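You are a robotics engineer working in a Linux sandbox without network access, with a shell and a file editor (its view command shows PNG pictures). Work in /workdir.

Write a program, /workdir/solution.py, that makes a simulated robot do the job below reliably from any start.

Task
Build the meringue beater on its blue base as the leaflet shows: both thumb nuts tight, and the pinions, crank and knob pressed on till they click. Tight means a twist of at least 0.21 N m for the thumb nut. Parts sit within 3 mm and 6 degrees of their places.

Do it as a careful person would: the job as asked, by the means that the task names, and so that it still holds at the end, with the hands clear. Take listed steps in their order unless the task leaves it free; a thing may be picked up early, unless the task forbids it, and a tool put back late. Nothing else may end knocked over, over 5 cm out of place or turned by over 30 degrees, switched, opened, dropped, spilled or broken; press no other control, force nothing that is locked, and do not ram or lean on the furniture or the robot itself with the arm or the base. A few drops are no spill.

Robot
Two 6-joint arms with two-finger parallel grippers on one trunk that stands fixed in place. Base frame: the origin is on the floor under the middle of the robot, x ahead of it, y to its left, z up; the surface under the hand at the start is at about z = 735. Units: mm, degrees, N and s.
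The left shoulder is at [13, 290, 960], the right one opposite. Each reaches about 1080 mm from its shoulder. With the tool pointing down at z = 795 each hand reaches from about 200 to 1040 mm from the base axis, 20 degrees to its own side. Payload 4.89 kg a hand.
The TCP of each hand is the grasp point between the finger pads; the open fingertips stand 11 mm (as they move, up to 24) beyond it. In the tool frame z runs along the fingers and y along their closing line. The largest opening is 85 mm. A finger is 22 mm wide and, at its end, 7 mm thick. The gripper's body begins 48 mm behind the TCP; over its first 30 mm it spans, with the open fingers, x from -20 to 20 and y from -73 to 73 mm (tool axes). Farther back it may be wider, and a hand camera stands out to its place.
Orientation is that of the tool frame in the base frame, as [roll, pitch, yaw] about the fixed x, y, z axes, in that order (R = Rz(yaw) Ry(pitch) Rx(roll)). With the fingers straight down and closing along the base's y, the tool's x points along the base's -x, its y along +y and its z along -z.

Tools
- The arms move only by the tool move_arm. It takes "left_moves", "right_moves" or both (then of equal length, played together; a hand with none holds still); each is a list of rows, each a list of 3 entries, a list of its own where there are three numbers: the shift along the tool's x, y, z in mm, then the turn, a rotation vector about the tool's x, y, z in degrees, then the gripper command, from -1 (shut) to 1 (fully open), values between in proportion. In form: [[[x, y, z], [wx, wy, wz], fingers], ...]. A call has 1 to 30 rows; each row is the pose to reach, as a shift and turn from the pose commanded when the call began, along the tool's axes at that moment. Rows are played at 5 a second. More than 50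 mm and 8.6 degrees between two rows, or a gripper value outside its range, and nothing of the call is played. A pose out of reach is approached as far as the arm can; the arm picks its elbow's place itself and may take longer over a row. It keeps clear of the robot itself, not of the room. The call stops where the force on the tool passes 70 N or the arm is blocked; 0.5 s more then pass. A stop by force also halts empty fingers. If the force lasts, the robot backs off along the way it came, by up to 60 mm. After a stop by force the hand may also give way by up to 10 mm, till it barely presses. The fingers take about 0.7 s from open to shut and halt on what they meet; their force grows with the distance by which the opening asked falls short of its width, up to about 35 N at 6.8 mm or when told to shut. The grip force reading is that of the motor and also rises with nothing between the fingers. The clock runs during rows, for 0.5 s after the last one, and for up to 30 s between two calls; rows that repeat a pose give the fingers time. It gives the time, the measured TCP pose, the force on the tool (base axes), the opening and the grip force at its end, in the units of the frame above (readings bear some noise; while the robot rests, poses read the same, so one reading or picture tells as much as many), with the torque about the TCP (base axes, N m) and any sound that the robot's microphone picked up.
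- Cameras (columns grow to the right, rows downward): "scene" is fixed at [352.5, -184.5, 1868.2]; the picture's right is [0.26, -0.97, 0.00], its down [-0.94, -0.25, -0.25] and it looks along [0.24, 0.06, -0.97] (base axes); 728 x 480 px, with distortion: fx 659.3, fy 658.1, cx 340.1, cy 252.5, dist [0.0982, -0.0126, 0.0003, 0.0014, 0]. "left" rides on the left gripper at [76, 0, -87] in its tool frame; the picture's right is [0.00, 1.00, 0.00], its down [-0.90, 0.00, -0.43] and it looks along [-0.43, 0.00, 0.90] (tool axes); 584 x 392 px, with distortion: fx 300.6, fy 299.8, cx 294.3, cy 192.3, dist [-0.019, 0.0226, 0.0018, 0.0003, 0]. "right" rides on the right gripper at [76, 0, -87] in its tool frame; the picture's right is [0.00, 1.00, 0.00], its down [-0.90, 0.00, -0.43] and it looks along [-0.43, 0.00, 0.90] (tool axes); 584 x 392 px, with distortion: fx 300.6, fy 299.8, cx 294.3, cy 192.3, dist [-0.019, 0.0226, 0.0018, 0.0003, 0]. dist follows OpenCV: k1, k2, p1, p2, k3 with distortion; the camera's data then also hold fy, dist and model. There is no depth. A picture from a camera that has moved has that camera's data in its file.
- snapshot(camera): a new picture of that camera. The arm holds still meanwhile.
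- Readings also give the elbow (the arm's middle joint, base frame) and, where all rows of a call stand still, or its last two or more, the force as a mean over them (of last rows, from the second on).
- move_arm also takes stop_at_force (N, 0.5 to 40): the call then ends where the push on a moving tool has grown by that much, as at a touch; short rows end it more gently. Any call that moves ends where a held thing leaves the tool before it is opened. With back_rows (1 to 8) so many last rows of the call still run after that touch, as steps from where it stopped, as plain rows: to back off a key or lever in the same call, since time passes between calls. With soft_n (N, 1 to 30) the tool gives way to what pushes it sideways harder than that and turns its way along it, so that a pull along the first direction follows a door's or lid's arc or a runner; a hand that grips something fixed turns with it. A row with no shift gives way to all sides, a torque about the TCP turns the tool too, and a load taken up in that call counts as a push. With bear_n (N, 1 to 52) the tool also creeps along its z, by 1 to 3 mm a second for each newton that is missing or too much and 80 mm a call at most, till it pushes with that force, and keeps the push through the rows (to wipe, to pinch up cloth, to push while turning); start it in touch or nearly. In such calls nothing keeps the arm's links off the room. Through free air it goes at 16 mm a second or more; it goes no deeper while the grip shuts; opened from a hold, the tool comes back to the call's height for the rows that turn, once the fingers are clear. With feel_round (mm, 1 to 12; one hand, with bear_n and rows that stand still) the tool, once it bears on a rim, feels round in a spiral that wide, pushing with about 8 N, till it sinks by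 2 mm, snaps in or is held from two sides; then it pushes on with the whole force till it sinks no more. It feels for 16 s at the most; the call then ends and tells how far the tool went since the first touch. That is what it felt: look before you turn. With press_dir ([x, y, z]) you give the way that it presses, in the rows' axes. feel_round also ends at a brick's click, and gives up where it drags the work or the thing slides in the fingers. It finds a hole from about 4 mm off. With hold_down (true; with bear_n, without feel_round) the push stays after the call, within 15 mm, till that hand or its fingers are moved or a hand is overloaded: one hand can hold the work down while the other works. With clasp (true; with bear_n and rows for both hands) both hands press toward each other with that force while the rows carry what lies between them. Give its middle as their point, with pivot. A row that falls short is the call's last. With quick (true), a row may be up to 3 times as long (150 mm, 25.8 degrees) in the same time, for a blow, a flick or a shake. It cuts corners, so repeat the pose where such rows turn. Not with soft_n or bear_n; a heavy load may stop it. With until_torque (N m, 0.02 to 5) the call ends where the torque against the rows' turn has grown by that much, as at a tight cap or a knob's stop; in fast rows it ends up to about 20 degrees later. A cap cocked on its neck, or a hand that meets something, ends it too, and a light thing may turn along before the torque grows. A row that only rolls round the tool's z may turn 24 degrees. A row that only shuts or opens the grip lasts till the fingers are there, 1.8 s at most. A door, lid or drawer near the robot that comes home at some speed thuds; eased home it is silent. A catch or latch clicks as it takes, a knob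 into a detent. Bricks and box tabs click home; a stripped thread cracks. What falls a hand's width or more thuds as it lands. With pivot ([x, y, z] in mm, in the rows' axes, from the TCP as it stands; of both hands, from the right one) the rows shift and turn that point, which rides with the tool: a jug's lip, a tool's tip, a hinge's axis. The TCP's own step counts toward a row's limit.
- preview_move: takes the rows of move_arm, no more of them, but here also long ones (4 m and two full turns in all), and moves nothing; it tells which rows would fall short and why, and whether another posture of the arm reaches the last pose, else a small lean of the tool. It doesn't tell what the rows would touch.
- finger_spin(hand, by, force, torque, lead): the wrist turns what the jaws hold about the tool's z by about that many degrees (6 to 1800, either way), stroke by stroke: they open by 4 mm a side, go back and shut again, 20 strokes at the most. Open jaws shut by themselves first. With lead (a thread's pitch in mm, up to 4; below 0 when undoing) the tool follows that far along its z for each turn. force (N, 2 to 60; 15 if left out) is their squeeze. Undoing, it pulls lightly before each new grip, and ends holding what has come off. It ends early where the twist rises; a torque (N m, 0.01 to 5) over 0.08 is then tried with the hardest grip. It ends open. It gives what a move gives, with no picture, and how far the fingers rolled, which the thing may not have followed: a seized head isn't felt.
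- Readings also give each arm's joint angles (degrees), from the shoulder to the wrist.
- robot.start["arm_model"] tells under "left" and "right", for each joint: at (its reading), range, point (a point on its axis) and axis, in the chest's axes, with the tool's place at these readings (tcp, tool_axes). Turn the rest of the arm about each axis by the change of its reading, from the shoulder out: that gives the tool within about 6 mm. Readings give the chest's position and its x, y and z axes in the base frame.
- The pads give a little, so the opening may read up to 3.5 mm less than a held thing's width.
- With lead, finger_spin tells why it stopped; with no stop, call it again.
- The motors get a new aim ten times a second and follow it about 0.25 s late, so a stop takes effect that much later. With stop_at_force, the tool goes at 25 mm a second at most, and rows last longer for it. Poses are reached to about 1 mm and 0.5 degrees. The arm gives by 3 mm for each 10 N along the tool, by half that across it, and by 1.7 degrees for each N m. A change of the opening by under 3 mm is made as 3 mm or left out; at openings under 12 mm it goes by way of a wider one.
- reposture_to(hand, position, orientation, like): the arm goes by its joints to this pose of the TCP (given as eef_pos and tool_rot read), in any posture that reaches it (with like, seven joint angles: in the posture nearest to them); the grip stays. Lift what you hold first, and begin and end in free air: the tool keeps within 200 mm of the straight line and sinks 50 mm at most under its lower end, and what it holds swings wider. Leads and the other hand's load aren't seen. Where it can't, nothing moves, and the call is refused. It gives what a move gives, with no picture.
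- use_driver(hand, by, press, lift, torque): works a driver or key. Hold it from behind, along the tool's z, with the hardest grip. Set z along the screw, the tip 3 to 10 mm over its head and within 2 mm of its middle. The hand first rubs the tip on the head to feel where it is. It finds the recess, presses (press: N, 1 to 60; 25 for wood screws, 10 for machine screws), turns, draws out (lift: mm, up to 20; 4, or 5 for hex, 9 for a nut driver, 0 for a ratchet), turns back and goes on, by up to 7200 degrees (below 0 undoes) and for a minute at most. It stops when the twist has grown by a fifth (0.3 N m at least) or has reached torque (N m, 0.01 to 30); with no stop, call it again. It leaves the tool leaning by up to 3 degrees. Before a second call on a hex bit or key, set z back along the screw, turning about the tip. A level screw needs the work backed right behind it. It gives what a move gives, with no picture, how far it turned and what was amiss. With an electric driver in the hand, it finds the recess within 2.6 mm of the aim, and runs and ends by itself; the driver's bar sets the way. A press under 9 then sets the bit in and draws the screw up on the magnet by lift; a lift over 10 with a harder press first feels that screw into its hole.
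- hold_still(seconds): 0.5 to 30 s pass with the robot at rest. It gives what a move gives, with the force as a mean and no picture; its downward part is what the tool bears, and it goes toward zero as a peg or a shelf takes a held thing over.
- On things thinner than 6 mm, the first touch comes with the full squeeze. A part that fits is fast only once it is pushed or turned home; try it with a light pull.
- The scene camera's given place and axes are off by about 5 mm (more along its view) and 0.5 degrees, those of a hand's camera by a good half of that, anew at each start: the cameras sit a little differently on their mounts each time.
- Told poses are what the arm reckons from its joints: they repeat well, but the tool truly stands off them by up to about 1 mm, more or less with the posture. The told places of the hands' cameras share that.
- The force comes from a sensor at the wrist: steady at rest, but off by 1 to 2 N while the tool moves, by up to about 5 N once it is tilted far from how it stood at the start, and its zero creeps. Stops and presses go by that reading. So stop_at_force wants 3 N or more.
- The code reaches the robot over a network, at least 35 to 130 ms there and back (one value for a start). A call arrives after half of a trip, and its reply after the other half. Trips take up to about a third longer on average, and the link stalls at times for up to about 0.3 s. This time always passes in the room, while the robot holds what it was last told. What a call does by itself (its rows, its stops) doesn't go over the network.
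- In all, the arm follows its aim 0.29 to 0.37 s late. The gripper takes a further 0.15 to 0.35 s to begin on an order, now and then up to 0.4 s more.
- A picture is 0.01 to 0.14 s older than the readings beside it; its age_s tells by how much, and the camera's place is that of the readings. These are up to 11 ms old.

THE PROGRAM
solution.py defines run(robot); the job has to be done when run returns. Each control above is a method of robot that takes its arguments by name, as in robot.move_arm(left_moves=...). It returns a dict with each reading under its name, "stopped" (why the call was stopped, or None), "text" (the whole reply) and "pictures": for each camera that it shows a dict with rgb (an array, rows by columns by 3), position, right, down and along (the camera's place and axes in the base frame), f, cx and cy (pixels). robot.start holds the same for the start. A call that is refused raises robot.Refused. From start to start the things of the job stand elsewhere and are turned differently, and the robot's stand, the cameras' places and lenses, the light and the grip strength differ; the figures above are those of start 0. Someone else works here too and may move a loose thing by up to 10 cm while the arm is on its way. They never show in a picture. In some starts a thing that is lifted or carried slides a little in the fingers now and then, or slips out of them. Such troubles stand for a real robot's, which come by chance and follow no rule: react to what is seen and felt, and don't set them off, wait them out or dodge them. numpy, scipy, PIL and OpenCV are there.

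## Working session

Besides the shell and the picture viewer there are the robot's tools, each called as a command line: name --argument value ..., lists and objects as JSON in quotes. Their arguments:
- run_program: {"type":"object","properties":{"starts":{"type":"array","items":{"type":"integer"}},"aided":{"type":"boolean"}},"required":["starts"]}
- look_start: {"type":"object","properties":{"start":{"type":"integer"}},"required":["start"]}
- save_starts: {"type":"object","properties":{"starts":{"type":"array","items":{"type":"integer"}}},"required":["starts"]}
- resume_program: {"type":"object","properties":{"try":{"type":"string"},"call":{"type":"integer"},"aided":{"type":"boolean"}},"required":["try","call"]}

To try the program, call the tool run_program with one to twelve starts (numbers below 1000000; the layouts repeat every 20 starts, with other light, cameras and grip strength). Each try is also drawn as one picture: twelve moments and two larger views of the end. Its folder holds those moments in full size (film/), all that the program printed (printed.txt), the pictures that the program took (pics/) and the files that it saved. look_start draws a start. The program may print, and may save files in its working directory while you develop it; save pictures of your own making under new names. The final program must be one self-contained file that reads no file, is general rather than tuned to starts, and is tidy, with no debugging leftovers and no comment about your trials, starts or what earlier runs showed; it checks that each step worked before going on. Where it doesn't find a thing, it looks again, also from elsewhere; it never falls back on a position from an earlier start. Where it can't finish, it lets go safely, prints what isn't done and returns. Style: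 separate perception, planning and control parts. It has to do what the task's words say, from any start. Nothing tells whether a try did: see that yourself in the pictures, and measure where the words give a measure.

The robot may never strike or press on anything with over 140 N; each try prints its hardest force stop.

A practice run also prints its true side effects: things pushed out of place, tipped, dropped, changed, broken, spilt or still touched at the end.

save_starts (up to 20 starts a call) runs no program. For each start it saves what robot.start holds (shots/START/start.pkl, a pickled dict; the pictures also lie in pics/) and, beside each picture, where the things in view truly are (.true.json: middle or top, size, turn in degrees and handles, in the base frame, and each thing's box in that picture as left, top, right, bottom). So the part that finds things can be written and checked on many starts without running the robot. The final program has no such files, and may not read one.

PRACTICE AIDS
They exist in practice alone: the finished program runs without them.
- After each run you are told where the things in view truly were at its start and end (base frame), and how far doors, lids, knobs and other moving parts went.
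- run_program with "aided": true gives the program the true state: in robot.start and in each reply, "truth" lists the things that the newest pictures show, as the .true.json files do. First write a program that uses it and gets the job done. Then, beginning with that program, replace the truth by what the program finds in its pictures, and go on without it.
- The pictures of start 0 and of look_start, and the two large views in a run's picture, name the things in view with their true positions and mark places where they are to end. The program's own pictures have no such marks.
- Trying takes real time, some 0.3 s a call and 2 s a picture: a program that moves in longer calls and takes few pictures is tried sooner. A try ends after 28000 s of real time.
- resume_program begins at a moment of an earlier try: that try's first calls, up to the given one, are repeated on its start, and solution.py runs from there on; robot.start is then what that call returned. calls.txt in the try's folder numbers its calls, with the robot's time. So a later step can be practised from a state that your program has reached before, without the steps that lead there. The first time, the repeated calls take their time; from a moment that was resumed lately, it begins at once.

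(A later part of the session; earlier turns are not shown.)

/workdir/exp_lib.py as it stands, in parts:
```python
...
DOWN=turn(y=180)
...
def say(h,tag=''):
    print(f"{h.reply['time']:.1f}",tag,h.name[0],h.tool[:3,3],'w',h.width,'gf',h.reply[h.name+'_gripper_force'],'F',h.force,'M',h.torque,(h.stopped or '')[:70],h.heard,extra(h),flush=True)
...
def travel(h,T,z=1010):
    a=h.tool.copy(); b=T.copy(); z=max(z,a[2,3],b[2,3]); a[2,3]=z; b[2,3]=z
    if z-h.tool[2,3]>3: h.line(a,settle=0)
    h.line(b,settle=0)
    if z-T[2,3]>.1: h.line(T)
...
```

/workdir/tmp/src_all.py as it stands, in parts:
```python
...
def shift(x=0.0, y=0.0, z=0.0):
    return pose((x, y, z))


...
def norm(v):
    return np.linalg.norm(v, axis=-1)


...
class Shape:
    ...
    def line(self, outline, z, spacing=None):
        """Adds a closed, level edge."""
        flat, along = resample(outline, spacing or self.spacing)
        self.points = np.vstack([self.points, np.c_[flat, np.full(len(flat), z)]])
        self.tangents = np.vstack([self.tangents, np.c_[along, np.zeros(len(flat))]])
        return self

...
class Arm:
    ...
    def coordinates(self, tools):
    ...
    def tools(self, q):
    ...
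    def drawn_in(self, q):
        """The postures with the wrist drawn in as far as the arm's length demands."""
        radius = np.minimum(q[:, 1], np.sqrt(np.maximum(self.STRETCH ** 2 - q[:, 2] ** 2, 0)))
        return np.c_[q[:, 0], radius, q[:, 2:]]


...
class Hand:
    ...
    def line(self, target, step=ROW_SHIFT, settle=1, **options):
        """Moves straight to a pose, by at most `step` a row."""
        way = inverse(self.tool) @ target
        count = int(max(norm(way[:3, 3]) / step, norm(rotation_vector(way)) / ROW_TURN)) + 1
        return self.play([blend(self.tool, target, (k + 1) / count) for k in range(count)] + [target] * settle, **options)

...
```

```bash
cd /workdir && cat build.py dv.py exp_lib.py e2.py e3.py e5.py s2.py s3.py lay.py v.py
```

```text
import glob, sys, re
def source(final=False, upto='99'):
    parts=[open(f).read().rstrip('\n') for f in sorted(glob.glob('/workdir/src/*.py')) if f.split('/')[-1][:2]<=upto]
    text='\n\n\n'.join(parts)+'\n'
    if final:
        text=re.sub(r'\n*# ?BEGINDEV.*?# ?ENDDEV\n','\n',text,flags=re.S)
        text=''.join(l for l in text.splitlines(True) if not l.rstrip().endswith('#DEV'))
    return text
if __name__=='__main__':
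    text=source('--final' in sys.argv)
    extra=[a for a in sys.argv[1:] if a.endswith('.py')]
    for f in extra: text+='\n\n'+open(f).read()
    open('/workdir/solution.py','w').write(text); compile(text,'solution.py','exec'); print(len(text.splitlines()),'lines')
"""dev: load the sources + drawing helpers"""
import os; os.environ.setdefault('OMP_NUM_THREADS','1'); os.environ.setdefault('OPENBLAS_NUM_THREADS','1')
import pickle, glob, time, json, build
open('/workdir/tmp/src_all.py','w').write(build.source())
exec(compile(open('/workdir/tmp/src_all.py').read(),'/workdir/tmp/src_all.py','exec'))
np.set_printoptions(precision=2,suppress=True,linewidth=170)
def tool_of(s,h): return pose(s[h+'_eef_pos'],Rotation.from_euler('xyz',s[h+'_tool_rot'],degrees=True).as_matrix())
def load_views(files):
    R=[pickle.load(open(f,'rb')) for f in files]; out=[]; M={}
    for h in ('left','right'):
        sh=[r['pictures'][h] for r in R if h in r['pictures'] and r['state'][h+'_width']>84]
        if sh: M[h]=find_mount(sh)
    for f,r in zip(files,R):
        h,p=list(r['pictures'].items())[0]; T=tool_of(r['state'],h)
        v=Picture(p,T,M[h],r['state'][h+'_width']); v.name=f.split('/')[-1][:-4]; v.truth=r.get('truth'); v.hand=h; out.append(v)
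    return out
def show(v,bodies,half=None,size=400,c=None,gain=1.2,others=(),label=''):
    if half is None:
        s=-size/v.height; M=np.array([[s,0,-s*v.width],[0,s,size]]); dims=(int(-s*v.width),size)
    else:
        c=bodies[0].middle if c is None else np.array(c,float); u=v.project(c); d=(c-v.eye)@v.camera[:3,2]
        s=-size/(2*half*v.data['f']/d); M=np.array([[s,0,size/2-s*u[0]],[0,s,size/2-s*u[1]]]); dims=(size,size)
    im=np.clip(cv2.warpAffine(v.data['rgb'][:,:,::-1],M,dims,flags=cv2.INTER_CUBIC)*gain,0,255).astype(np.uint8)
    for b in bodies:
        P,_=outline_in(v,b.kind,b.pose,[o for o in list(bodies)+list(others) if o is not b],2000)
        for q in v.project(apply(b.pose,P))*s+M[:,2]: cv2.circle(im,tuple(np.round(q*8).astype(int)),6,(0,255,0),-1,cv2.LINE_AA,3)
    cv2.putText(im,getattr(v,'name','')+' '+label,(3,14),0,0.45,(0,255,255),1)
    return im
def grid(ims,n,out='/workdir/tmp/a.png'):
    ims=list(ims)
    while len(ims)%n: ims.append(np.zeros_like(ims[0]))
    cv2.imwrite(out,np.vstack([np.hstack(ims[i:i+n]) for i in range(0,len(ims),n)]))
def pv(f):
    r=pickle.load(open(f if f.endswith('.pkl') else f+'.pkl','rb')); h,p=list(r['pictures'].items())[0]; T=tool_of(r['state'],h)
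    v=Picture(p,T,inverse(T)@r['camera'],r['state'][h+'_width']); v.name=f.split('/')[-1]; v.hand=h; v.tool=T; return v
def last(): return sorted(glob.glob('/workdir/runs/*'))[-1]+'/'
# dev experiment helpers (appended to the sources)
import pickle, os, sys, glob
np.set_printoptions(precision=2,suppress=True,linewidth=170)
KINDS={k.name:k for k in (BASE,JAR,SEAL,DECK,WHISK,PINION,GEAR,BRIDGE,NUT,CRANK,KNOB,RACK,BLOCK,BRIDGE_REST,LEAFLET)}
DOWN=turn(y=180)
def extra(h):
    r=h.reply; return ' | '.join(l for l in r['text'].split('\n') if l.strip() and l.split(':')[0] not in r and not l.startswith('truth'))[:400]
def say(h,tag=''):
    print(f"{h.reply['time']:.1f}",tag,h.name[0],h.tool[:3,3],'w',h.width,'gf',h.reply[h.name+'_gripper_force'],'F',h.force,'M',h.torque,(h.stopped or '')[:70],h.heard,extra(h),flush=True)
def keep(h,p,name):
    pickle.dump({'pictures':{h.name:p.data},'state':{k:v for k,v in h.reply.items() if k not in('pictures','truth')},'camera':p.camera},open(name+'.pkl','wb')); return p
def save(tag,hands,data):
    t=max(h.reply['time'] for h in hands)
    pickle.dump({'mount':[h.mount for h in hands],'opening':[h.opening for h in hands],'data':data},open(f'/workdir/state/{t:.1f}.pkl','wb')); print('SAVED',tag,t,flush=True)
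def load(robot,hands):
    f=min(glob.glob('/workdir/state/*.pkl'),key=lambda f:abs(float(os.path.basename(f)[:-4])-robot.start['time'])); s=pickle.load(open(f,'rb')); print('LOADED',f,robot.start['time'])
    for h,m,o in zip(hands,s['mount'],s['opening']): h.mount=m; h.opening=o
    return s['data']
def travel(h,T,z=1010):
    a=h.tool.copy(); b=T.copy(); z=max(z,a[2,3],b[2,3]); a[2,3]=z; b[2,3]=z
    if z-h.tool[2,3]>3: h.line(a,settle=0)
    h.line(b,settle=0)
    if z-T[2,3]>.1: h.line(T)
def view(h,point,dist,yaw,lean=0,up=10,z=1010,name=None):
    R=turn(z=yaw)@turn(y=-lean)@DOWN; al=(R@turn(y=up))[:3,:3]@NOMINAL_MOUNT[:3,2]
    T=shift(*(np.array(point)-al*dist-R[:3,:3]@NOMINAL_MOUNT[:3,3]))@R
    if z: travel(h,T,z)
    else: h.line(T)
    h.play([T]*2); p=h.shoot()
    return keep(h,p,name) if name else p
def find(kind,xy,pics,rests=None,yaw=None,others=(),z=0,radius=6):
    res=[]
    for rest in rests or kind.rests[:1]:
        turns=(0,) if yaw is not None or not rest.period else np.arange(0,rest.period,min(10,rest.period/8))
        for T in search(kind,shift(xy[0],xy[1],735+z)@turn(z=yaw or 0)@rest.pose,pics,others,radius,turns,keep=2):
            T=fit([Body(kind,T)],pics,np.array([5,5,1.5,.2,.2,10]),others)@T; res.append((support(kind,T,pics,others),T))
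    s,T=max(res,key=lambda r:r[0]); print('found',kind.name,T[:3,3],round(heading(T),2),'sup',round(s,2),flush=True); return T
def spun(T,yaw): return shift(*T[:3,3])@turn(z=yaw)
def take(h,T,g,squeeze=0):
    tool=T@inverse(g.held); h.opening=g.opening
    travel(h,shift(z=40)@tool); h.line(tool,step=10); h.line(tool); say(h,'at grip')
    held=inverse(h.tool)@T
    h.set_jaws(squeeze); h.play([h.tool]*3); say(h,'shut')
    h.line(shift(z=30)@h.tool,step=8); say(h,'lifted'); return held
def inhand(h,kind,held,name):
    p=keep(h,h.shoot(),name); T=h.tool@held
    T2=fit([Body(kind,T)],[p],np.array([1,.05,.5,.1,2,.1]),axes=h.tool[:3,:3],centre=h.tool[:3,3])@T
    new=inverse(h.tool)@T2; print('inhand',kind.name,new[:3,3]-held[:3,3],rotation_vector(new@inverse(held)),'sup',round(support(kind,T2,[p]),2),flush=True); return new
def lower(h,held,T,above,below=4,force=8,z=1010,step=1.5,name=None):
    tool=T@inverse(held); travel(h,shift(z=above)@tool,z); h.line(shift(z=above)@tool,settle=2); say(h,'above')
    if name: keep(h,h.shoot(),name)
    h.line(shift(z=-below)@tool,step=step,stop_at_force=force); say(h,'down'); print('   z',round((h.tool@held)[2,3]-735,1))
def bear(h,held,n,rows=6,**kw):
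    h.play([h.tool]*rows,bear_n=n,**kw); say(h,f'bear{n}'); print('   z',round((h.tool@held)[2,3]-735,1))
def release(h,opening,up=40):
    h.set_jaws(opening); h.play([h.tool]*3); h.line(shift(z=up)@h.tool,step=10)
def park(h): travel(h,shift(330,h.side*420,1050)@DOWN)
def side(h,name,z=830,yaw=-20,dist=230,lean=50,at=(679,-57)):
    return view(h,(at[0],at[1],z),dist,yaw,lean=lean,up=0,name=name)
def side(h,name,z=830,yaw=-20,dist=230,lean=50,at=(679,-57)):
    return view(h,(at[0],at[1],z),dist,yaw,lean=lean,up=0,name=name)
def run(robot):
    L,R=hands=Hand(robot,'left'),Hand(robot,'right')
    D=load(robot,hands); B=shift(678.8,-56.8,735)@turn(z=-90.2)
    side(L,'s0',770,-10,230,45); side(L,'s1',860,-10,200,60); side(L,'s2',860,-45,200,50); park(L)
    T=find(DECK,(739,-307),[view(R,(739,-307,745),200,y,name=f'deck{y}') for y in (60,0)],yaw=-95)
    g=grips((0,WHISK_Y,4),14.8,2.5,(0,),closing=0,room=9,flips=(0,180))
    g=min(g,key=lambda g:(T@inverse(g.held))[0,0]); held=take(R,T,g); travel(R,shift(z=180)@R.tool,0); held=inhand(R,DECK,held,'deck_in')
    lower(R,held,B@shift(z=134),65,below=4,z=1000,name='deck_above',step=3); bear(R,held,8); keep(R,R.shoot(),'deck_on'); release(R,24,80)
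    R.opening=85.2; view(R,(679,-57,880),180,0,name='deck_done'); view(R,(679,-57,880),180,60,name='deck_done2'); park(R)
    side(L,'s3',870,-10,200,55)
    save('deck',hands,D)
    for k,(xy,x) in enumerate((((785,18),WHISK_X),((771,184),-WHISK_X))):
        T=find(WHISK,xy,[view(L,(*xy,850),150,y,name=f'whisk{k}_{y}',z=1040) for y in (-100,-20)])
        held=take(L,spun(T,-20),WHISK.grips[0]); travel(L,shift(z=150)@L.tool,0); held=inhand(L,WHISK,held,f'whisk{k}_in')
        lower(L,held,spun(B@shift(x,WHISK_Y,142-115.5),-20),130,below=4,z=1070,name=f'whisk{k}_above',step=4); bear(L,held,5); release(L,24,50); L.opening=85.2
    view(L,(679,-57,880),150,-20,name='whisk_done'); side(L,'s4',880,-10,170,55)
    save('whisks',hands,D)
def run(robot):
    L,R=hands=Hand(robot,'left'),Hand(robot,'right')
    D=load(robot,hands); B=shift(678.8,-56.6,735)@turn(z=-90.2)
    for k,(xy,x) in enumerate((((771,183),-WHISK_X),)):
        T=find(WHISK,xy,[view(L,(*xy,850),150,y,name=f'whisk{k}_{y}',z=1040) for y in (-100,-20)])
        held=take(L,spun(T,-20),WHISK.grips[0]); travel(L,shift(z=150)@L.tool,0)
        lower(L,held,spun(B@shift(x,WHISK_Y,24.5),-20),130,below=4,z=1070,step=4); release(L,24,50); L.opening=85.2
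    save('whisks',hands,D); park(L)
    T=find(PINION,(451,-100),[view(R,(451,-100,745),150,y,z=980) for y in (80,0)])
    held=take(R,spun(T,0),PINION.grips[0]); travel(R,shift(z=180)@R.tool,0); keep(R,R.shoot(),'pinion_in')
    lower(R,held,spun(B@shift(WHISK_X,WHISK_Y,148),0),22,below=2,z=980,name='pinion_above')
    for n in (5,10,15,20,25,30,35,40,45,50):
        bear(R,held,n)
        if R.clicked: break
    keep(R,R.shoot(),'pinion_on'); release(R,37); R.opening=85.2; view(R,(679,-57,890),150,0,name='pinion_done',z=980); park(R)
    save('pinion1',hands,D)
    T=find(PINION,(498,190),[view(L,(498,190,745),150,y,z=980) for y in (-80,0)])
    held=take(L,spun(T,0),PINION.grips[0]); travel(L,shift(z=180)@L.tool,0)
    lower(L,held,spun(B@shift(-WHISK_X,WHISK_Y,148),0),22,below=2,z=980)
    bear(L,held,50,rows=15); release(L,37); L.opening=85.2; side(L,'s5',885,-10,150,55); park(L)
    save('pinion2',hands,D)
    T=find(GEAR,(451,-176),[view(R,(451,-176,760),170,y,z=980) for y in (80,0)])
    held=take(R,spun(T,0),GEAR.grips[0]); travel(R,shift(z=180)@R.tool,0); keep(R,R.shoot(),'gear_in')
    lower(R,held,spun(B@shift(0,GEAR_Y,134.4),0),35,below=3,z=1000,name='gear_above'); bear(R,held,6); release(R,27); R.opening=85.2; view(R,(679,-57,890),150,0,name='gear_done',z=980)
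    save('gear',hands,D)
    T=find(BRIDGE,(631,-290),[view(R,(631,-290,755),200,y,z=980,name=f'bridge{y}') for y in (80,0)],yaw=-90,radius=16)
    g=min(BRIDGE.grips[:2],key=lambda g:(T@inverse(g.held))[1,0]); held=take(R,T,g); travel(R,shift(z=200)@R.tool,0); inhand(R,BRIDGE,held,'bridge_in')
    lower(R,held,B@shift(0,0,166),32,below=3,z=1000,name='bridge_above'); bear(R,held,6); release(R,62); R.opening=85.2; view(R,(679,-57,900),170,0,name='bridge_done',z=980); park(R)
    side(L,'s6',895,-10,170,55)
    save('bridge',hands,D)
def full(h): print({k:v for k,v in h.reply.items() if not k.startswith(('left','right','chest','truth','pictures','text'))})
def run(robot):
    L,R=hands=Hand(robot,'left'),Hand(robot,'right')
    D=load(robot,hands); B=shift(679.3,-56.6,735)@turn(z=-90.3); park(L)
    T=find(NUT,(555,-359),[view(R,(555,-359,745),150,y,z=980) for y in (80,0)])
    held=take(R,spun(T,0),NUT.grips[0]); travel(R,shift(z=200)@R.tool,0); held=inhand(R,NUT,held,'nut_in')
    tool=spun(B@shift(POST_X,0,200),0)@inverse(held); travel(R,tool,990)
    view(L,(679,-139,930),120,-70,lean=58,up=-3,name='nut_side',z=1060) if False else None
    lower(R,held,spun(B@shift(POST_X,0,180),0),14,below=3,z=0,name='nut_above',force=5); bear(R,held,5); save('nut on',hands,D)
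    for k in range(4):
        R.read(robot.finger_spin(hand='right',by=720,force=15,torque=0.3,lead=1.25)); say(R,'spin'); full(R); print(rotation_vector(R.tool@inverse(DOWN)))
        print([t['centre'] for t in robot.snapshot(camera='right')['truth'] if t['name']=='thumb nut'])
        if R.stopped: break
    keep(R,R.shoot(),'nut_spun'); save('nut spun',hands,D)
from dv import *
import sys
from lay import things
NAMES={'base':'beater base','jar':'beater jar','seal':'jar seal','deck':'gear deck','whisk':'beater whisk','gear':'red drive gear','bridge':'gear bridge','pinion':'brass pinion','nut':'thumb nut','crank':'beater crank','knob':'wooden crank knob','rack':'whisk rack','leaflet':'leaflet','block':'gear block','bridge rest':'bridge rest'}
for s in map(int,sys.argv[1:]):
    V=load_views([f'runs/004_start{s}/{n}.pkl' for n in ('left0','left1','right0','right1')]); t=time.time()
    tr=things(s)+[x for v in V for x in v.truth or []]
    O=Overview(V); B=[]; out=''
    for kind in (LEAFLET,BASE,DECK,RACK,SEAL,GEAR,BRIDGE,JAR,WHISK,NUT,PINION,CRANK,BLOCK,KNOB):
        F=detect(O,kind,B); n=0; out+=f' {kind.name}:'
        for _,T,sc,sup in F:
            b=Body(kind,T)
            if overlaps(b,B): continue
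            e=min([norm(b.middle[:2]-x['centre'][:2]) for x in tr if x['name']==NAMES[kind.name]] or [-1])
            if n<kind.count:
                B.append(b); out+=f'{sc*100:.0f}/{sup*100:.0f}'+(f'!{e:.0f}' if abs(e)>3 else '')+','
                if kind in (LEAFLET,RACK): O.hide(b)
            elif n==kind.count: out+=f'({sc*100:.0f}/{sup*100:.0f})'
            n+=1
    print(s,f'{time.time()-t:.0f}s',out,flush=True)
from dv import *
V=load_views([f'runs/004_start0/{n}.pkl' for n in ('left0','left1','right0','right1')]); O=Overview(V)
for k,r in ((WHISK,1),(RACK,0),(LEAFLET,0),(KNOB,0)): print(k.name,[(round(s,2),*Body(k,T).middle[:2].round(),round(heading(T))) for s,T in candidates(O,k,k.rests[r],4)].__repr__().replace('np.float64',''))
f=lambda c,l:O.plane(c,l)[0]
ims=[np.clip(np.dstack([x]*3).transpose(1,0,2)[::-1,::-1][40:,110:-90]*255,0,255).astype(np.uint8) for x in (f('white',20),f('foreign',4),f('wood',13)*.5+.5)]
grid(ims,3)
import json,glob,sys
short={'beater base':'BASE','beater jar':'jar','jar seal':'seal','gear deck':'deck','beater whisk':'wh','red drive gear':'gear','gear bridge':'br','brass pinion':'pin','thumb nut':'nut','beater crank':'cr','wooden crank knob':'kn','whisk rack':'rack','leaflet':'leaf'}
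def things(s):
    out=[]
    for c in ('scene','left','right'):
        for t in json.load(open(f'/workdir/shots/{s}/pics/000_{c}.true.json'))['things']:
            if not any(o['name']==t['name'] and o['centre']==t['centre'] for o in out): out.append(t)
    return out
if __name__=='__main__':
  for s in (map(int,sys.argv[1:]) if sys.argv[1:] else range(20)):
    print(s,' '.join(f"{short.get(t['name'],t['name'])}{int(t['centre'][0])},{int(t['centre'][1])}"+(f"@{int(t['yaw'])}" if short.get(t['name']) in('BASE','deck','br','rack') else '')+('L' if short.get(t['name'])=='wh' and t['tilt']>30 else '') for t in things(s)))
import sys
from dv import *
a=sys.argv[1:]; d=last()
if a[0].isdigit(): d=sorted(glob.glob(f'runs/{int(a[0]):03d}_*'))[0]+'/'; a=a[1:]
ims=[]
for n in a:
    v=pv(d+n); im=np.clip(v.data['rgb'][::-1,::-1,::-1]*1.3,0,255).astype(np.uint8).copy(); cv2.putText(im,n,(3,14),0,0.45,(0,255,255),1); ims.append(im)
grid(ims,min(len(ims),3 if len(ims)!=4 else 2))
```

View /workdir/start0/pics/000_scene.png

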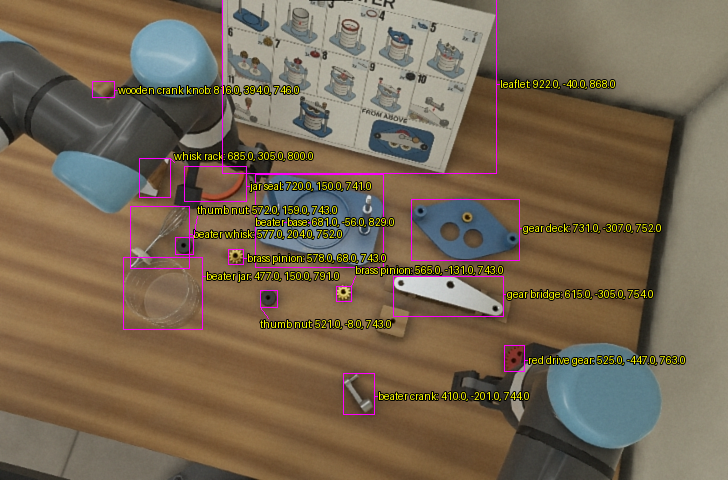

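```bash
cd /workdir && cat > e6.py <<'EOF'
def run(robot):
    L,R=hands=Hand(robot,'left'),Hand(robot,'right')
    for h in hands:
        h.opening=85.2; arm=Arm(h.side)
        for k,x in enumerate((840,620,400)):
            T=arm.tools(arm.drawn_in(arm.coordinates(np.array([shift(x,230*h.side,1060)@DOWN]))))[0]
            travel(h,T,1060); h.line(T,settle=2)
            r=robot.snapshot(camera=h.name)
            pickle.dump({'pictures':r['pictures'],'state':{k:v for k,v in h.reply.items() if k not in('pictures','truth')},'truth':r.get('truth')},open(f'{h.name}{k}.pkl','wb'))
            if h.stopped or norm(h.tool[:3,3]-T[:3,3])>2: say(h)
        travel(h,shift(320,h.side*450,1080)@DOWN,1060)
EOF
python3 build.py exp_lib.py e6.py
```

```text
1313 lines
```

run_program --starts '[20,21,22,23,24,25,26,27,28,29]' --aided true

```text
start 20: the program ran to its end; ended at 34 s after 25 calls; force stops 0; side effects: none; picture: runs/011_start20/film.png
truly, at the start (base frame, mm): beater base middle [681.0, -56.0, 829.0], turned -89.0 degrees; beater jar middle [477.0, 150.0, 791.0], turned 88.0 degrees; jar seal middle [720.0, 151.0, 741.0], turned -96.0 degrees; gear deck middle [731.0, -306.0, 752.0], turned -93.0 degrees; beater whisk middle [577.0, 204.0, 752.0], turned -123.0 degrees; beater whisk middle [784.0, 182.0, 805.0], turned -165.0 degrees; red drive gear middle [525.0, -447.0, 763.0], turned 151.0 degrees; gear bridge middle [615.0, -304.0, 754.0], turned -90.0 degrees; brass pinion middle [578.0, 68.0, 743.0], turned 165.0 degrees; brass pinion middle [565.0, -131.0, 743.0], turned 48.0 degrees; thumb nut middle [572.0, 160.0, 743.0], turned -10.0 degrees; thumb nut middle [521.0, -8.0, 743.0], turned 145.0 degrees; beater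 crank middle [410.0, -201.0, 744.0], turned 50.0 degrees; wooden crank knob middle [816.0, 394.0, 746.0], turned -92.0 degrees; bridge rest middle [609.0, -304.0, 743.0], turned -90.0 degrees; gear block middle [537.0, -225.0, 744.0], turned -90.0 degrees
truly, at the end (base frame, mm): beater base middle [681.0, -56.0, 829.0], turned -89.0 degrees; beater jar middle [477.0, 150.0, 791.0], turned 88.0 degrees; jar seal middle [720.0, 151.0, 741.0], turned -96.0 degrees; gear deck middle [731.0, -306.0, 752.0], turned -93.0 degrees; beater whisk middle [577.0, 204.0, 752.0], turned -123.0 degrees; beater whisk middle [784.0, 182.0, 805.0], turned -165.0 degrees; red drive gear middle [525.0, -447.0, 763.0], turned 151.0 degrees; gear bridge middle [615.0, -304.0, 754.0], turned -90.0 degrees; brass pinion middle [578.0, 68.0, 743.0], turned 165.0 degrees; brass pinion middle [565.0, -131.0, 743.0], turned 48.0 degrees; thumb nut middle [572.0, 160.0, 743.0], turned -10.0 degrees; thumb nut middle [521.0, -8.0, 743.0], turned 145.0 degrees; beater crank middle [410.0, -201.0, 744.0], turned 50.0 degrees; wooden crank knob middle [816.0, 394.0, 746.0], turned -92.0 degrees

start 21: the program ran to its end; ended at 34 s after 25 calls; force stops 0; side effects: none; picture: runs/011_start21/film.png
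truly, at the start (base frame, mm): beater base middle [760.0, -109.0, 829.0], turned -90.0 degrees; beater jar middle [588.0, 114.0, 791.0], turned 51.0 degrees; jar seal middle [673.0, 345.0, 741.0], turned 0.0 degrees; gear deck middle [845.0, -336.0, 752.0], turned -87.0 degrees; beater whisk middle [901.0, 261.0, 805.0], turned 164.0 degrees; beater whisk middle [721.0, 367.0, 753.0], turned -66.0 degrees; red drive gear middle [556.0, -163.0, 763.0], turned -175.0 degrees; gear bridge middle [731.0, -340.0, 754.0], turned -90.0 degrees; brass pinion middle [655.0, -335.0, 743.0], turned 164.0 degrees; brass pinion middle [548.0, -66.0, 743.0], turned -99.0 degrees; thumb nut middle [872.0, -55.0, 743.0], turned 76.0 degrees; thumb nut middle [561.0, -284.0, 743.0], turned 29.0 degrees; beater crank middle [487.0, -275.0, 744.0], turned -76.0 degrees; wooden crank knob middle [840.0, 58.0, 746.0], turned 135.0 degrees; gear block middle [637.0, -275.0, 744.0], turned -90.0 degrees; bridge rest middle [725.0, -340.0, 743.0], turned -90.0 degrees
truly, at the end (base frame, mm): beater base middle [760.0, -109.0, 829.0], turned -90.0 degrees; beater jar middle [588.0, 114.0, 791.0], turned 51.0 degrees; jar seal middle [673.0, 345.0, 741.0], turned 0.0 degrees; gear deck middle [845.0, -336.0, 752.0], turned -87.0 degrees; beater whisk middle [901.0, 261.0, 805.0], turned 164.0 degrees; beater whisk middle [721.0, 367.0, 753.0], turned -66.0 degrees; red drive gear middle [556.0, -163.0, 763.0], turned -175.0 degrees; gear bridge middle [731.0, -340.0, 754.0], turned -90.0 degrees; brass pinion middle [655.0, -335.0, 743.0], turned 164.0 degrees; brass pinion middle [548.0, -66.0, 743.0], turned -99.0 degrees; thumb nut middle [872.0, -55.0, 743.0], turned 76.0 degrees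; thumb nut middle [561.0, -284.0, 743.0], turned 29.0 degrees; beater crank middle [487.0, -275.0, 744.0], turned -76.0 degrees; wooden crank knob middle [840.0, 58.0, 746.0], turned 135.0 degrees

start 22: the program ran to its end; ended at 35 s after 26 calls; force stops 0; side effects: none; picture: runs/011_start22/film.png
truly, at the start (base frame, mm): beater base middle [823.0, -26.0, 829.0], turned -89.0 degrees; beater jar middle [716.0, 166.0, 791.0], turned -84.0 degrees; jar seal middle [887.0, 164.0, 741.0], turned -93.0 degrees; gear deck middle [890.0, -285.0, 752.0], turned -90.0 degrees; beater whisk middle [923.0, 236.0, 805.0], turned -117.0 degrees; beater whisk middle [733.0, 262.0, 805.0], turned -87.0 degrees; red drive gear middle [607.0, -424.0, 763.0], turned 162.0 degrees; gear bridge middle [774.0, -271.0, 754.0], turned -78.0 degrees; brass pinion middle [555.0, 75.0, 743.0], turned -98.0 degrees; brass pinion middle [710.0, 67.0, 743.0], turned 72.0 degrees; thumb nut middle [616.0, 8.0, 743.0], turned 83.0 degrees; thumb nut middle [694.0, -81.0, 743.0], turned 106.0 degrees; beater crank middle [594.0, -49.0, 744.0], turned -158.0 degrees; wooden crank knob middle [497.0, 185.0, 746.0], turned -154.0 degrees; gear block middle [687.0, -225.0, 744.0], turned -90.0 degrees; bridge rest middle [769.0, -272.0, 743.0], turned -78.0 degrees
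truly, at the end (base frame, mm): beater base middle [823.0, -26.0, 829.0], turned -89.0 degrees; beater jar middle [716.0, 166.0, 791.0], turned -84.0 degrees; jar seal middle [887.0, 164.0, 741.0], turned -93.0 degrees; gear deck middle [890.0, -285.0, 752.0], turned -90.0 degrees; beater whisk middle [923.0, 236.0, 805.0], turned -117.0 degrees; beater whisk middle [733.0, 262.0, 805.0], turned -87.0 degrees; red drive gear middle [607.0, -424.0, 763.0], turned 162.0 degrees; gear bridge middle [774.0, -271.0, 754.0], turned -78.0 degrees; brass pinion middle [555.0, 75.0, 743.0], turned -98.0 degrees; brass pinion middle [710.0, 67.0, 743.0], turned 72.0 degrees; thumb nut middle [616.0, 8.0, 743.0], turned 83.0 degrees; thumb nut middle [694.0, -81.0, 743.0], turned 106.0 degrees; beater crank middle [594.0, -49.0, 744.0], turned -158.0 degrees; wooden crank knob middle [497.0, 185.0, 746.0], turned -154.0 degrees

start 23: the program ran to its end; ended at 34 s after 25 calls; force stops 0; side effects: none; picture: runs/011_start23/film.png
truly, at the start (base frame, mm): beater base middle [679.0, -57.0, 829.0], turned -90.0 degrees; beater jar middle [547.0, 396.0, 791.0], turned 25.0 degrees; jar seal middle [693.0, 143.0, 741.0], turned -105.0 degrees; gear deck middle [739.0, -307.0, 752.0], turned -95.0 degrees; beater whisk middle [771.0, 184.0, 805.0], turned -127.0 degrees; beater whisk middle [785.0, 18.0, 805.0], turned 3.0 degrees; red drive gear middle [451.0, -176.0, 763.0], turned 151.0 degrees; gear bridge middle [631.0, -290.0, 754.0], turned -90.0 degrees; brass pinion middle [451.0, -100.0, 743.0], turned 104.0 degrees; brass pinion middle [499.0, 189.0, 743.0], turned -110.0 degrees; thumb nut middle [555.0, -360.0, 743.0], turned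 159.0 degrees; thumb nut middle [543.0, -21.0, 743.0], turned 30.0 degrees; beater crank middle [453.0, -278.0, 744.0], turned 41.0 degrees; wooden crank knob middle [328.0, 49.0, 746.0], turned 116.0 degrees; whisk rack middle [685.0, 305.0, 800.0], turned -90.0 degrees; gear block middle [537.0, -225.0, 744.0], turned -90.0 degrees
truly, at the end (base frame, mm): beater base middle [679.0, -57.0, 829.0], turned -90.0 degrees; beater jar middle [547.0, 396.0, 791.0], turned 25.0 degrees; jar seal middle [693.0, 143.0, 741.0], turned -105.0 degrees; gear deck middle [739.0, -307.0, 752.0], turned -95.0 degrees; beater whisk middle [771.0, 184.0, 805.0], turned -127.0 degrees; beater whisk middle [785.0, 18.0, 805.0], turned 3.0 degrees; red drive gear middle [451.0, -176.0, 763.0], turned 151.0 degrees; gear bridge middle [631.0, -290.0, 754.0], turned -90.0 degrees; brass pinion middle [451.0, -100.0, 743.0], turned 104.0 degrees; brass pinion middle [499.0, 189.0, 743.0], turned -110.0 degrees; thumb nut middle [555.0, -360.0, 743.0], turned 159.0 degrees; thumb nut middle [543.0, -21.0, 743.0], turned 30.0 degrees; beater crank middle [453.0, -278.0, 744.0], turned 41.0 degrees; wooden crank knob middle [328.0, 49.0, 746.0], turned 116.0 degrees

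start 24: the program ran to its end; ended at 30 s after 26 calls; force stops 0; side effects: none; picture: runs/011_start24/film.png
truly, at the start (base frame, mm): beater base middle [700.0, -33.0, 829.0], turned -91.0 degrees; beater jar middle [513.0, 371.0, 791.0], turned 79.0 degrees; jar seal middle [679.0, 190.0, 741.0], turned -88.0 degrees; gear deck middle [737.0, -310.0, 752.0], turned -85.0 degrees; beater whisk middle [490.0, 217.0, 805.0], turned 7.0 degrees; beater whisk middle [695.0, 372.0, 805.0], turned -41.0 degrees; red drive gear middle [447.0, -35.0, 763.0], turned 51.0 degrees; gear bridge middle [615.0, -298.0, 754.0], turned -84.0 degrees; brass pinion middle [461.0, -156.0, 743.0], turned 165.0 degrees; brass pinion middle [531.0, 143.0, 743.0], turned -9.0 degrees; thumb nut middle [420.0, -211.0, 743.0], turned -52.0 degrees; thumb nut middle [462.0, -336.0, 743.0], turned 21.0 degrees; beater crank middle [570.0, -51.0, 744.0], turned 33.0 degrees; wooden crank knob middle [568.0, 23.0, 746.0], turned -5.0 degrees; bridge rest middle [610.0, -299.0, 743.0], turned -84.0 degrees; gear block middle [537.0, -225.0, 744.0], turned -90.0 degrees
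truly, at the end (base frame, mm): beater base middle [700.0, -33.0, 829.0], turned -91.0 degrees; beater jar middle [513.0, 371.0, 791.0], turned 79.0 degrees; jar seal middle [679.0, 190.0, 741.0], turned -88.0 degrees; gear deck middle [737.0, -310.0, 752.0], turned -85.0 degrees; beater whisk middle [490.0, 217.0, 805.0], turned 7.0 degrees; beater whisk middle [695.0, 372.0, 805.0], turned -41.0 degrees; red drive gear middle [447.0, -35.0, 763.0], turned 51.0 degrees; gear bridge middle [615.0, -298.0, 754.0], turned -84.0 degrees; brass pinion middle [461.0, -156.0, 743.0], turned 165.0 degrees; brass pinion middle [531.0, 143.0, 743.0], turned -9.0 degrees; thumb nut middle [420.0, -211.0, 743.0], turned -52.0 degrees; thumb nut middle [462.0, -336.0, 743.0], turned 21.0 degrees; beater crank middle [570.0, -51.0, 744.0], turned 33.0 degrees; wooden crank knob middle [568.0, 23.0, 746.0], turned -5.0 degrees

start 25: the program ran to its end; ended at 33 s after 24 calls; force stops 0; side effects: none; picture: runs/011_start25/film.png
truly, at the start (base frame, mm): beater base middle [806.0, -86.0, 829.0], turned -83.0 degrees; beater jar middle [647.0, 317.0, 791.0], turned 111.0 degrees; jar seal middle [835.0, 111.0, 741.0], turned -99.0 degrees; gear deck middle [888.0, -359.0, 752.0], turned -84.0 degrees; beater whisk middle [710.0, 170.0, 805.0], turned -161.0 degrees; beater whisk middle [878.0, 35.0, 759.0], turned 52.0 degrees; red drive gear middle [516.0, -167.0, 763.0], turned 131.0 degrees; gear bridge middle [781.0, -340.0, 754.0], turned -90.0 degrees; brass pinion middle [694.0, -72.0, 743.0], turned -25.0 degrees; brass pinion middle [607.0, -138.0, 743.0], turned 130.0 degrees; thumb nut middle [648.0, -388.0, 743.0], turned 168.0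 degrees; thumb nut middle [580.0, -39.0, 743.0], turned 38.0 degrees; beater crank middle [575.0, -287.0, 744.0], turned 88.0 degrees; wooden crank knob middle [670.0, 92.0, 746.0], turned 74.0 degrees; gear block middle [687.0, -275.0, 744.0], turned -90.0 degrees; whisk rack middle [835.0, 255.0, 800.0], turned -90.0 degrees
truly, at the end (base frame, mm): beater base middle [806.0, -86.0, 829.0], turned -83.0 degrees; beater jar middle [647.0, 317.0, 791.0], turned 111.0 degrees; jar seal middle [835.0, 111.0, 741.0], turned -99.0 degrees; gear deck middle [888.0, -359.0, 752.0], turned -84.0 degrees; beater whisk middle [710.0, 170.0, 805.0], turned -161.0 degrees; beater whisk middle [878.0, 35.0, 759.0], turned 52.0 degrees; red drive gear middle [516.0, -167.0, 763.0], turned 131.0 degrees; gear bridge middle [781.0, -340.0, 754.0], turned -90.0 degrees; brass pinion middle [694.0, -72.0, 743.0], turned -25.0 degrees; brass pinion middle [607.0, -138.0, 743.0], turned 130.0 degrees; thumb nut middle [648.0, -388.0, 743.0], turned 168.0 degrees; thumb nut middle [580.0, -39.0, 743.0], turned 38.0 degrees; beater crank middle [575.0, -287.0, 744.0], turned 88.0 degrees; wooden crank knob middle [670.0, 92.0, 746.0], turned 74.0 degrees

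start 26: the program ran to its end; ended at 28 s after 26 calls; force stops 0; side effects: none; picture: runs/011_start26/film.png
truly, at the start (base frame, mm): beater base middle [768.0, -48.0, 829.0], turned -144.0 degrees; beater jar middle [700.0, 138.0, 791.0], turned -90.0 degrees; jar seal middle [840.0, 151.0, 741.0], turned -96.0 degrees; gear deck middle [840.0, -285.0, 752.0], turned -90.0 degrees; beater whisk middle [697.0, 286.0, 805.0], turned -106.0 degrees; beater whisk middle [708.0, 385.0, 805.0], turned 117.0 degrees; red drive gear middle [519.0, -230.0, 763.0], turned 137.0 degrees; gear bridge middle [731.0, -290.0, 754.0], turned -90.0 degrees; brass pinion middle [583.0, -94.0, 743.0], turned -179.0 degrees; brass pinion middle [637.0, 294.0, 743.0], turned 56.0 degrees; thumb nut middle [512.0, -93.0, 743.0], turned -149.0 degrees; thumb nut middle [529.0, 17.0, 743.0], turned 1.0 degrees; beater crank middle [571.0, -355.0, 744.0], turned 76.0 degrees; wooden crank knob middle [551.0, 180.0, 746.0], turned -138.0 degrees; gear block middle [637.0, -225.0, 744.0], turned -90.0 degrees; bridge rest middle [725.0, -290.0, 743.0], turned -90.0 degrees
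truly, at the end (base frame, mm): beater base middle [768.0, -48.0, 829.0], turned -144.0 degrees; beater jar middle [700.0, 138.0, 791.0], turned -90.0 degrees; jar seal middle [840.0, 151.0, 741.0], turned -96.0 degrees; gear deck middle [840.0, -285.0, 752.0], turned -90.0 degrees; beater whisk middle [697.0, 286.0, 805.0], turned -106.0 degrees; beater whisk middle [708.0, 385.0, 805.0], turned 117.0 degrees; red drive gear middle [519.0, -230.0, 763.0], turned 137.0 degrees; gear bridge middle [731.0, -290.0, 754.0], turned -90.0 degrees; brass pinion middle [583.0, -94.0, 743.0], turned -179.0 degrees; brass pinion middle [637.0, 294.0, 743.0], turned 56.0 degrees; thumb nut middle [512.0, -93.0, 743.0], turned -149.0 degrees; thumb nut middle [529.0, 17.0, 743.0], turned 1.0 degrees; beater crank middle [571.0, -355.0, 744.0], turned 76.0 degrees; wooden crank knob middle [551.0, 180.0, 746.0], turned -138.0 degrees

start 27: the program ran to its end; ended at 31 s after 27 calls; force stops 0; side effects: none; picture: runs/011_start27/film.png
truly, at the start (base frame, mm): beater base middle [762.0, -101.0, 829.0], turned 170.0 degrees; beater jar middle [454.0, 202.0, 791.0], turned 58.0 degrees; jar seal middle [763.0, 97.0, 741.0], turned -6.0 degrees; gear deck middle [836.0, -299.0, 752.0], turned -86.0 degrees; beater whisk middle [805.0, 375.0, 805.0], turned -165.0 degrees; beater whisk middle [598.0, 8.0, 805.0], turned 146.0 degrees; red drive gear middle [598.0, -400.0, 763.0], turned -153.0 degrees; gear bridge middle [707.0, -349.0, 754.0], turned -88.0 degrees; brass pinion middle [686.0, 195.0, 743.0], turned 157.0 degrees; brass pinion middle [534.0, -252.0, 743.0], turned -104.0 degrees; thumb nut middle [551.0, -173.0, 743.0],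 turned -75.0 degrees; thumb nut middle [555.0, -121.0, 743.0], turned -63.0 degrees; beater crank middle [603.0, -188.0, 744.0], turned -87.0 degrees; wooden crank knob middle [617.0, 277.0, 746.0], turned 68.0 degrees; gear block middle [637.0, -275.0, 744.0], turned -90.0 degrees; whisk rack middle [785.0, 255.0, 800.0], turned -90.0 degrees
truly, at the end (base frame, mm): beater base middle [762.0, -101.0, 829.0], turned 170.0 degrees; beater jar middle [454.0, 202.0, 791.0], turned 58.0 degrees; jar seal middle [763.0, 97.0, 741.0], turned -6.0 degrees; gear deck middle [836.0, -299.0, 752.0], turned -86.0 degrees; beater whisk middle [805.0, 375.0, 805.0], turned -165.0 degrees; beater whisk middle [598.0, 8.0, 805.0], turned 146.0 degrees; red drive gear middle [598.0, -400.0, 763.0], turned -153.0 degrees; gear bridge middle [707.0, -349.0, 754.0], turned -88.0 degrees; brass pinion middle [686.0, 195.0, 743.0], turned 157.0 degrees; brass pinion middle [534.0, -252.0, 743.0], turned -104.0 degrees; thumb nut middle [551.0, -173.0, 743.0], turned -75.0 degrees; thumb nut middle [555.0, -121.0, 743.0], turned -63.0 degrees; beater crank middle [603.0, -188.0, 744.0], turned -87.0 degrees; wooden crank knob middle [617.0, 277.0, 746.0], turned 68.0 degrees

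start 28: the program ran to its end; ended at 34 s after 27 calls; force stops 0; side effects: none; picture: runs/011_start28/film.png
truly, at the start (base frame, mm): beater base middle [820.0, -95.0, 829.0], turned -92.0 degrees; beater jar middle [546.0, 107.0, 791.0], turned 22.0 degrees; jar seal middle [873.0, 111.0, 741.0], turned -91.0 degrees; gear deck middle [890.0, -335.0, 752.0], turned -90.0 degrees; beater whisk middle [877.0, 112.0, 805.0], turned 58.0 degrees; beater whisk middle [769.0, 57.0, 805.0], turned 30.0 degrees; red drive gear middle [613.0, -120.0, 763.0], turned -94.0 degrees; gear bridge middle [778.0, -359.0, 754.0], turned -87.0 degrees; brass pinion middle [741.0, 127.0, 743.0], turned -106.0 degrees; brass pinion middle [928.0, -198.0, 743.0], turned -66.0 degrees; thumb nut middle [622.0, 8.0, 743.0], turned -78.0 degrees; thumb nut middle [695.0, -353.0, 743.0], turned -87.0 degrees; beater crank middle [550.0, -404.0, 744.0], turned 9.0 degrees; wooden crank knob middle [928.0, -47.0, 746.0], turned 8.0 degrees; gear block middle [687.0, -275.0, 744.0], turned -90.0 degrees; bridge rest middle [773.0, -359.0, 743.0], turned -87.0 degrees
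truly, at the end (base frame, mm): beater base middle [820.0, -95.0, 829.0], turned -92.0 degrees; beater jar middle [546.0, 107.0, 791.0], turned 22.0 degrees; jar seal middle [873.0, 111.0, 741.0], turned -91.0 degrees; gear deck middle [890.0, -335.0, 752.0], turned -90.0 degrees; beater whisk middle [877.0, 112.0, 805.0], turned 58.0 degrees; beater whisk middle [769.0, 57.0, 805.0], turned 30.0 degrees; red drive gear middle [613.0, -120.0, 763.0], turned -94.0 degrees; gear bridge middle [778.0, -359.0, 754.0], turned -87.0 degrees; brass pinion middle [741.0, 127.0, 743.0], turned -106.0 degrees; brass pinion middle [928.0, -198.0, 743.0], turned -66.0 degrees; thumb nut middle [622.0, 8.0, 743.0], turned -78.0 degrees; thumb nut middle [695.0, -353.0, 743.0], turned -87.0 degrees; beater crank middle [550.0, -404.0, 744.0], turned 9.0 degrees; wooden crank knob middle [928.0, -47.0, 746.0], turned 8.0 degrees

start 29: the program ran to its end; ended at 34 s after 24 calls; force stops 0; side effects: none; picture: runs/011_start29/film.png
truly, at the start (base frame, mm): beater base middle [811.0, -37.0, 829.0], turned -80.0 degrees; beater jar middle [523.0, 71.0, 791.0], turned 25.0 degrees; jar seal middle [754.0, 163.0, 741.0], turned -91.0 degrees; gear deck middle [836.0, -302.0, 752.0], turned 85.0 degrees; beater whisk middle [681.0, 56.0, 805.0], turned 113.0 degrees; beater whisk middle [607.0, 338.0, 805.0], turned 139.0 degrees; red drive gear middle [641.0, -146.0, 763.0], turned 88.0 degrees; gear bridge middle [715.0, -299.0, 754.0], turned -89.0 degrees; brass pinion middle [649.0, 38.0, 743.0], turned 136.0 degrees; brass pinion middle [593.0, -41.0, 743.0], turned 153.0 degrees; thumb nut middle [552.0, -199.0, 743.0], turned -2.0 degrees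; thumb nut middle [493.0, -146.0, 743.0], turned 168.0 degrees; beater crank middle [619.0, -360.0, 744.0], turned -32.0 degrees; wooden crank knob middle [450.0, 207.0, 746.0], turned 44.0 degrees; bridge rest middle [710.0, -299.0, 743.0], turned -89.0 degrees; gear block middle [637.0, -225.0, 744.0], turned -90.0 degrees
truly, at the end (base frame, mm): beater base middle [811.0, -37.0, 829.0], turned -80.0 degrees; beater jar middle [523.0, 71.0, 791.0], turned 25.0 degrees; jar seal middle [754.0, 163.0, 741.0], turned -91.0 degrees; gear deck middle [836.0, -302.0, 752.0], turned 85.0 degrees; beater whisk middle [681.0, 56.0, 805.0], turned 113.0 degrees; beater whisk middle [607.0, 338.0, 805.0], turned 139.0 degrees; red drive gear middle [641.0, -146.0, 763.0], turned 88.0 degrees; gear bridge middle [715.0, -299.0, 754.0], turned -89.0 degrees; brass pinion middle [649.0, 38.0, 743.0], turned 136.0 degrees; brass pinion middle [593.0, -41.0, 743.0], turned 153.0 degrees; thumb nut middle [552.0, -199.0, 743.0], turned -2.0 degrees; thumb nut middle [493.0, -146.0, 743.0], turned 168.0 degrees; beater crank middle [619.0, -360.0, 744.0], turned -32.0 degrees; wooden crank knob middle [450.0, 207.0, 746.0], turned 44.0 degrees
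```

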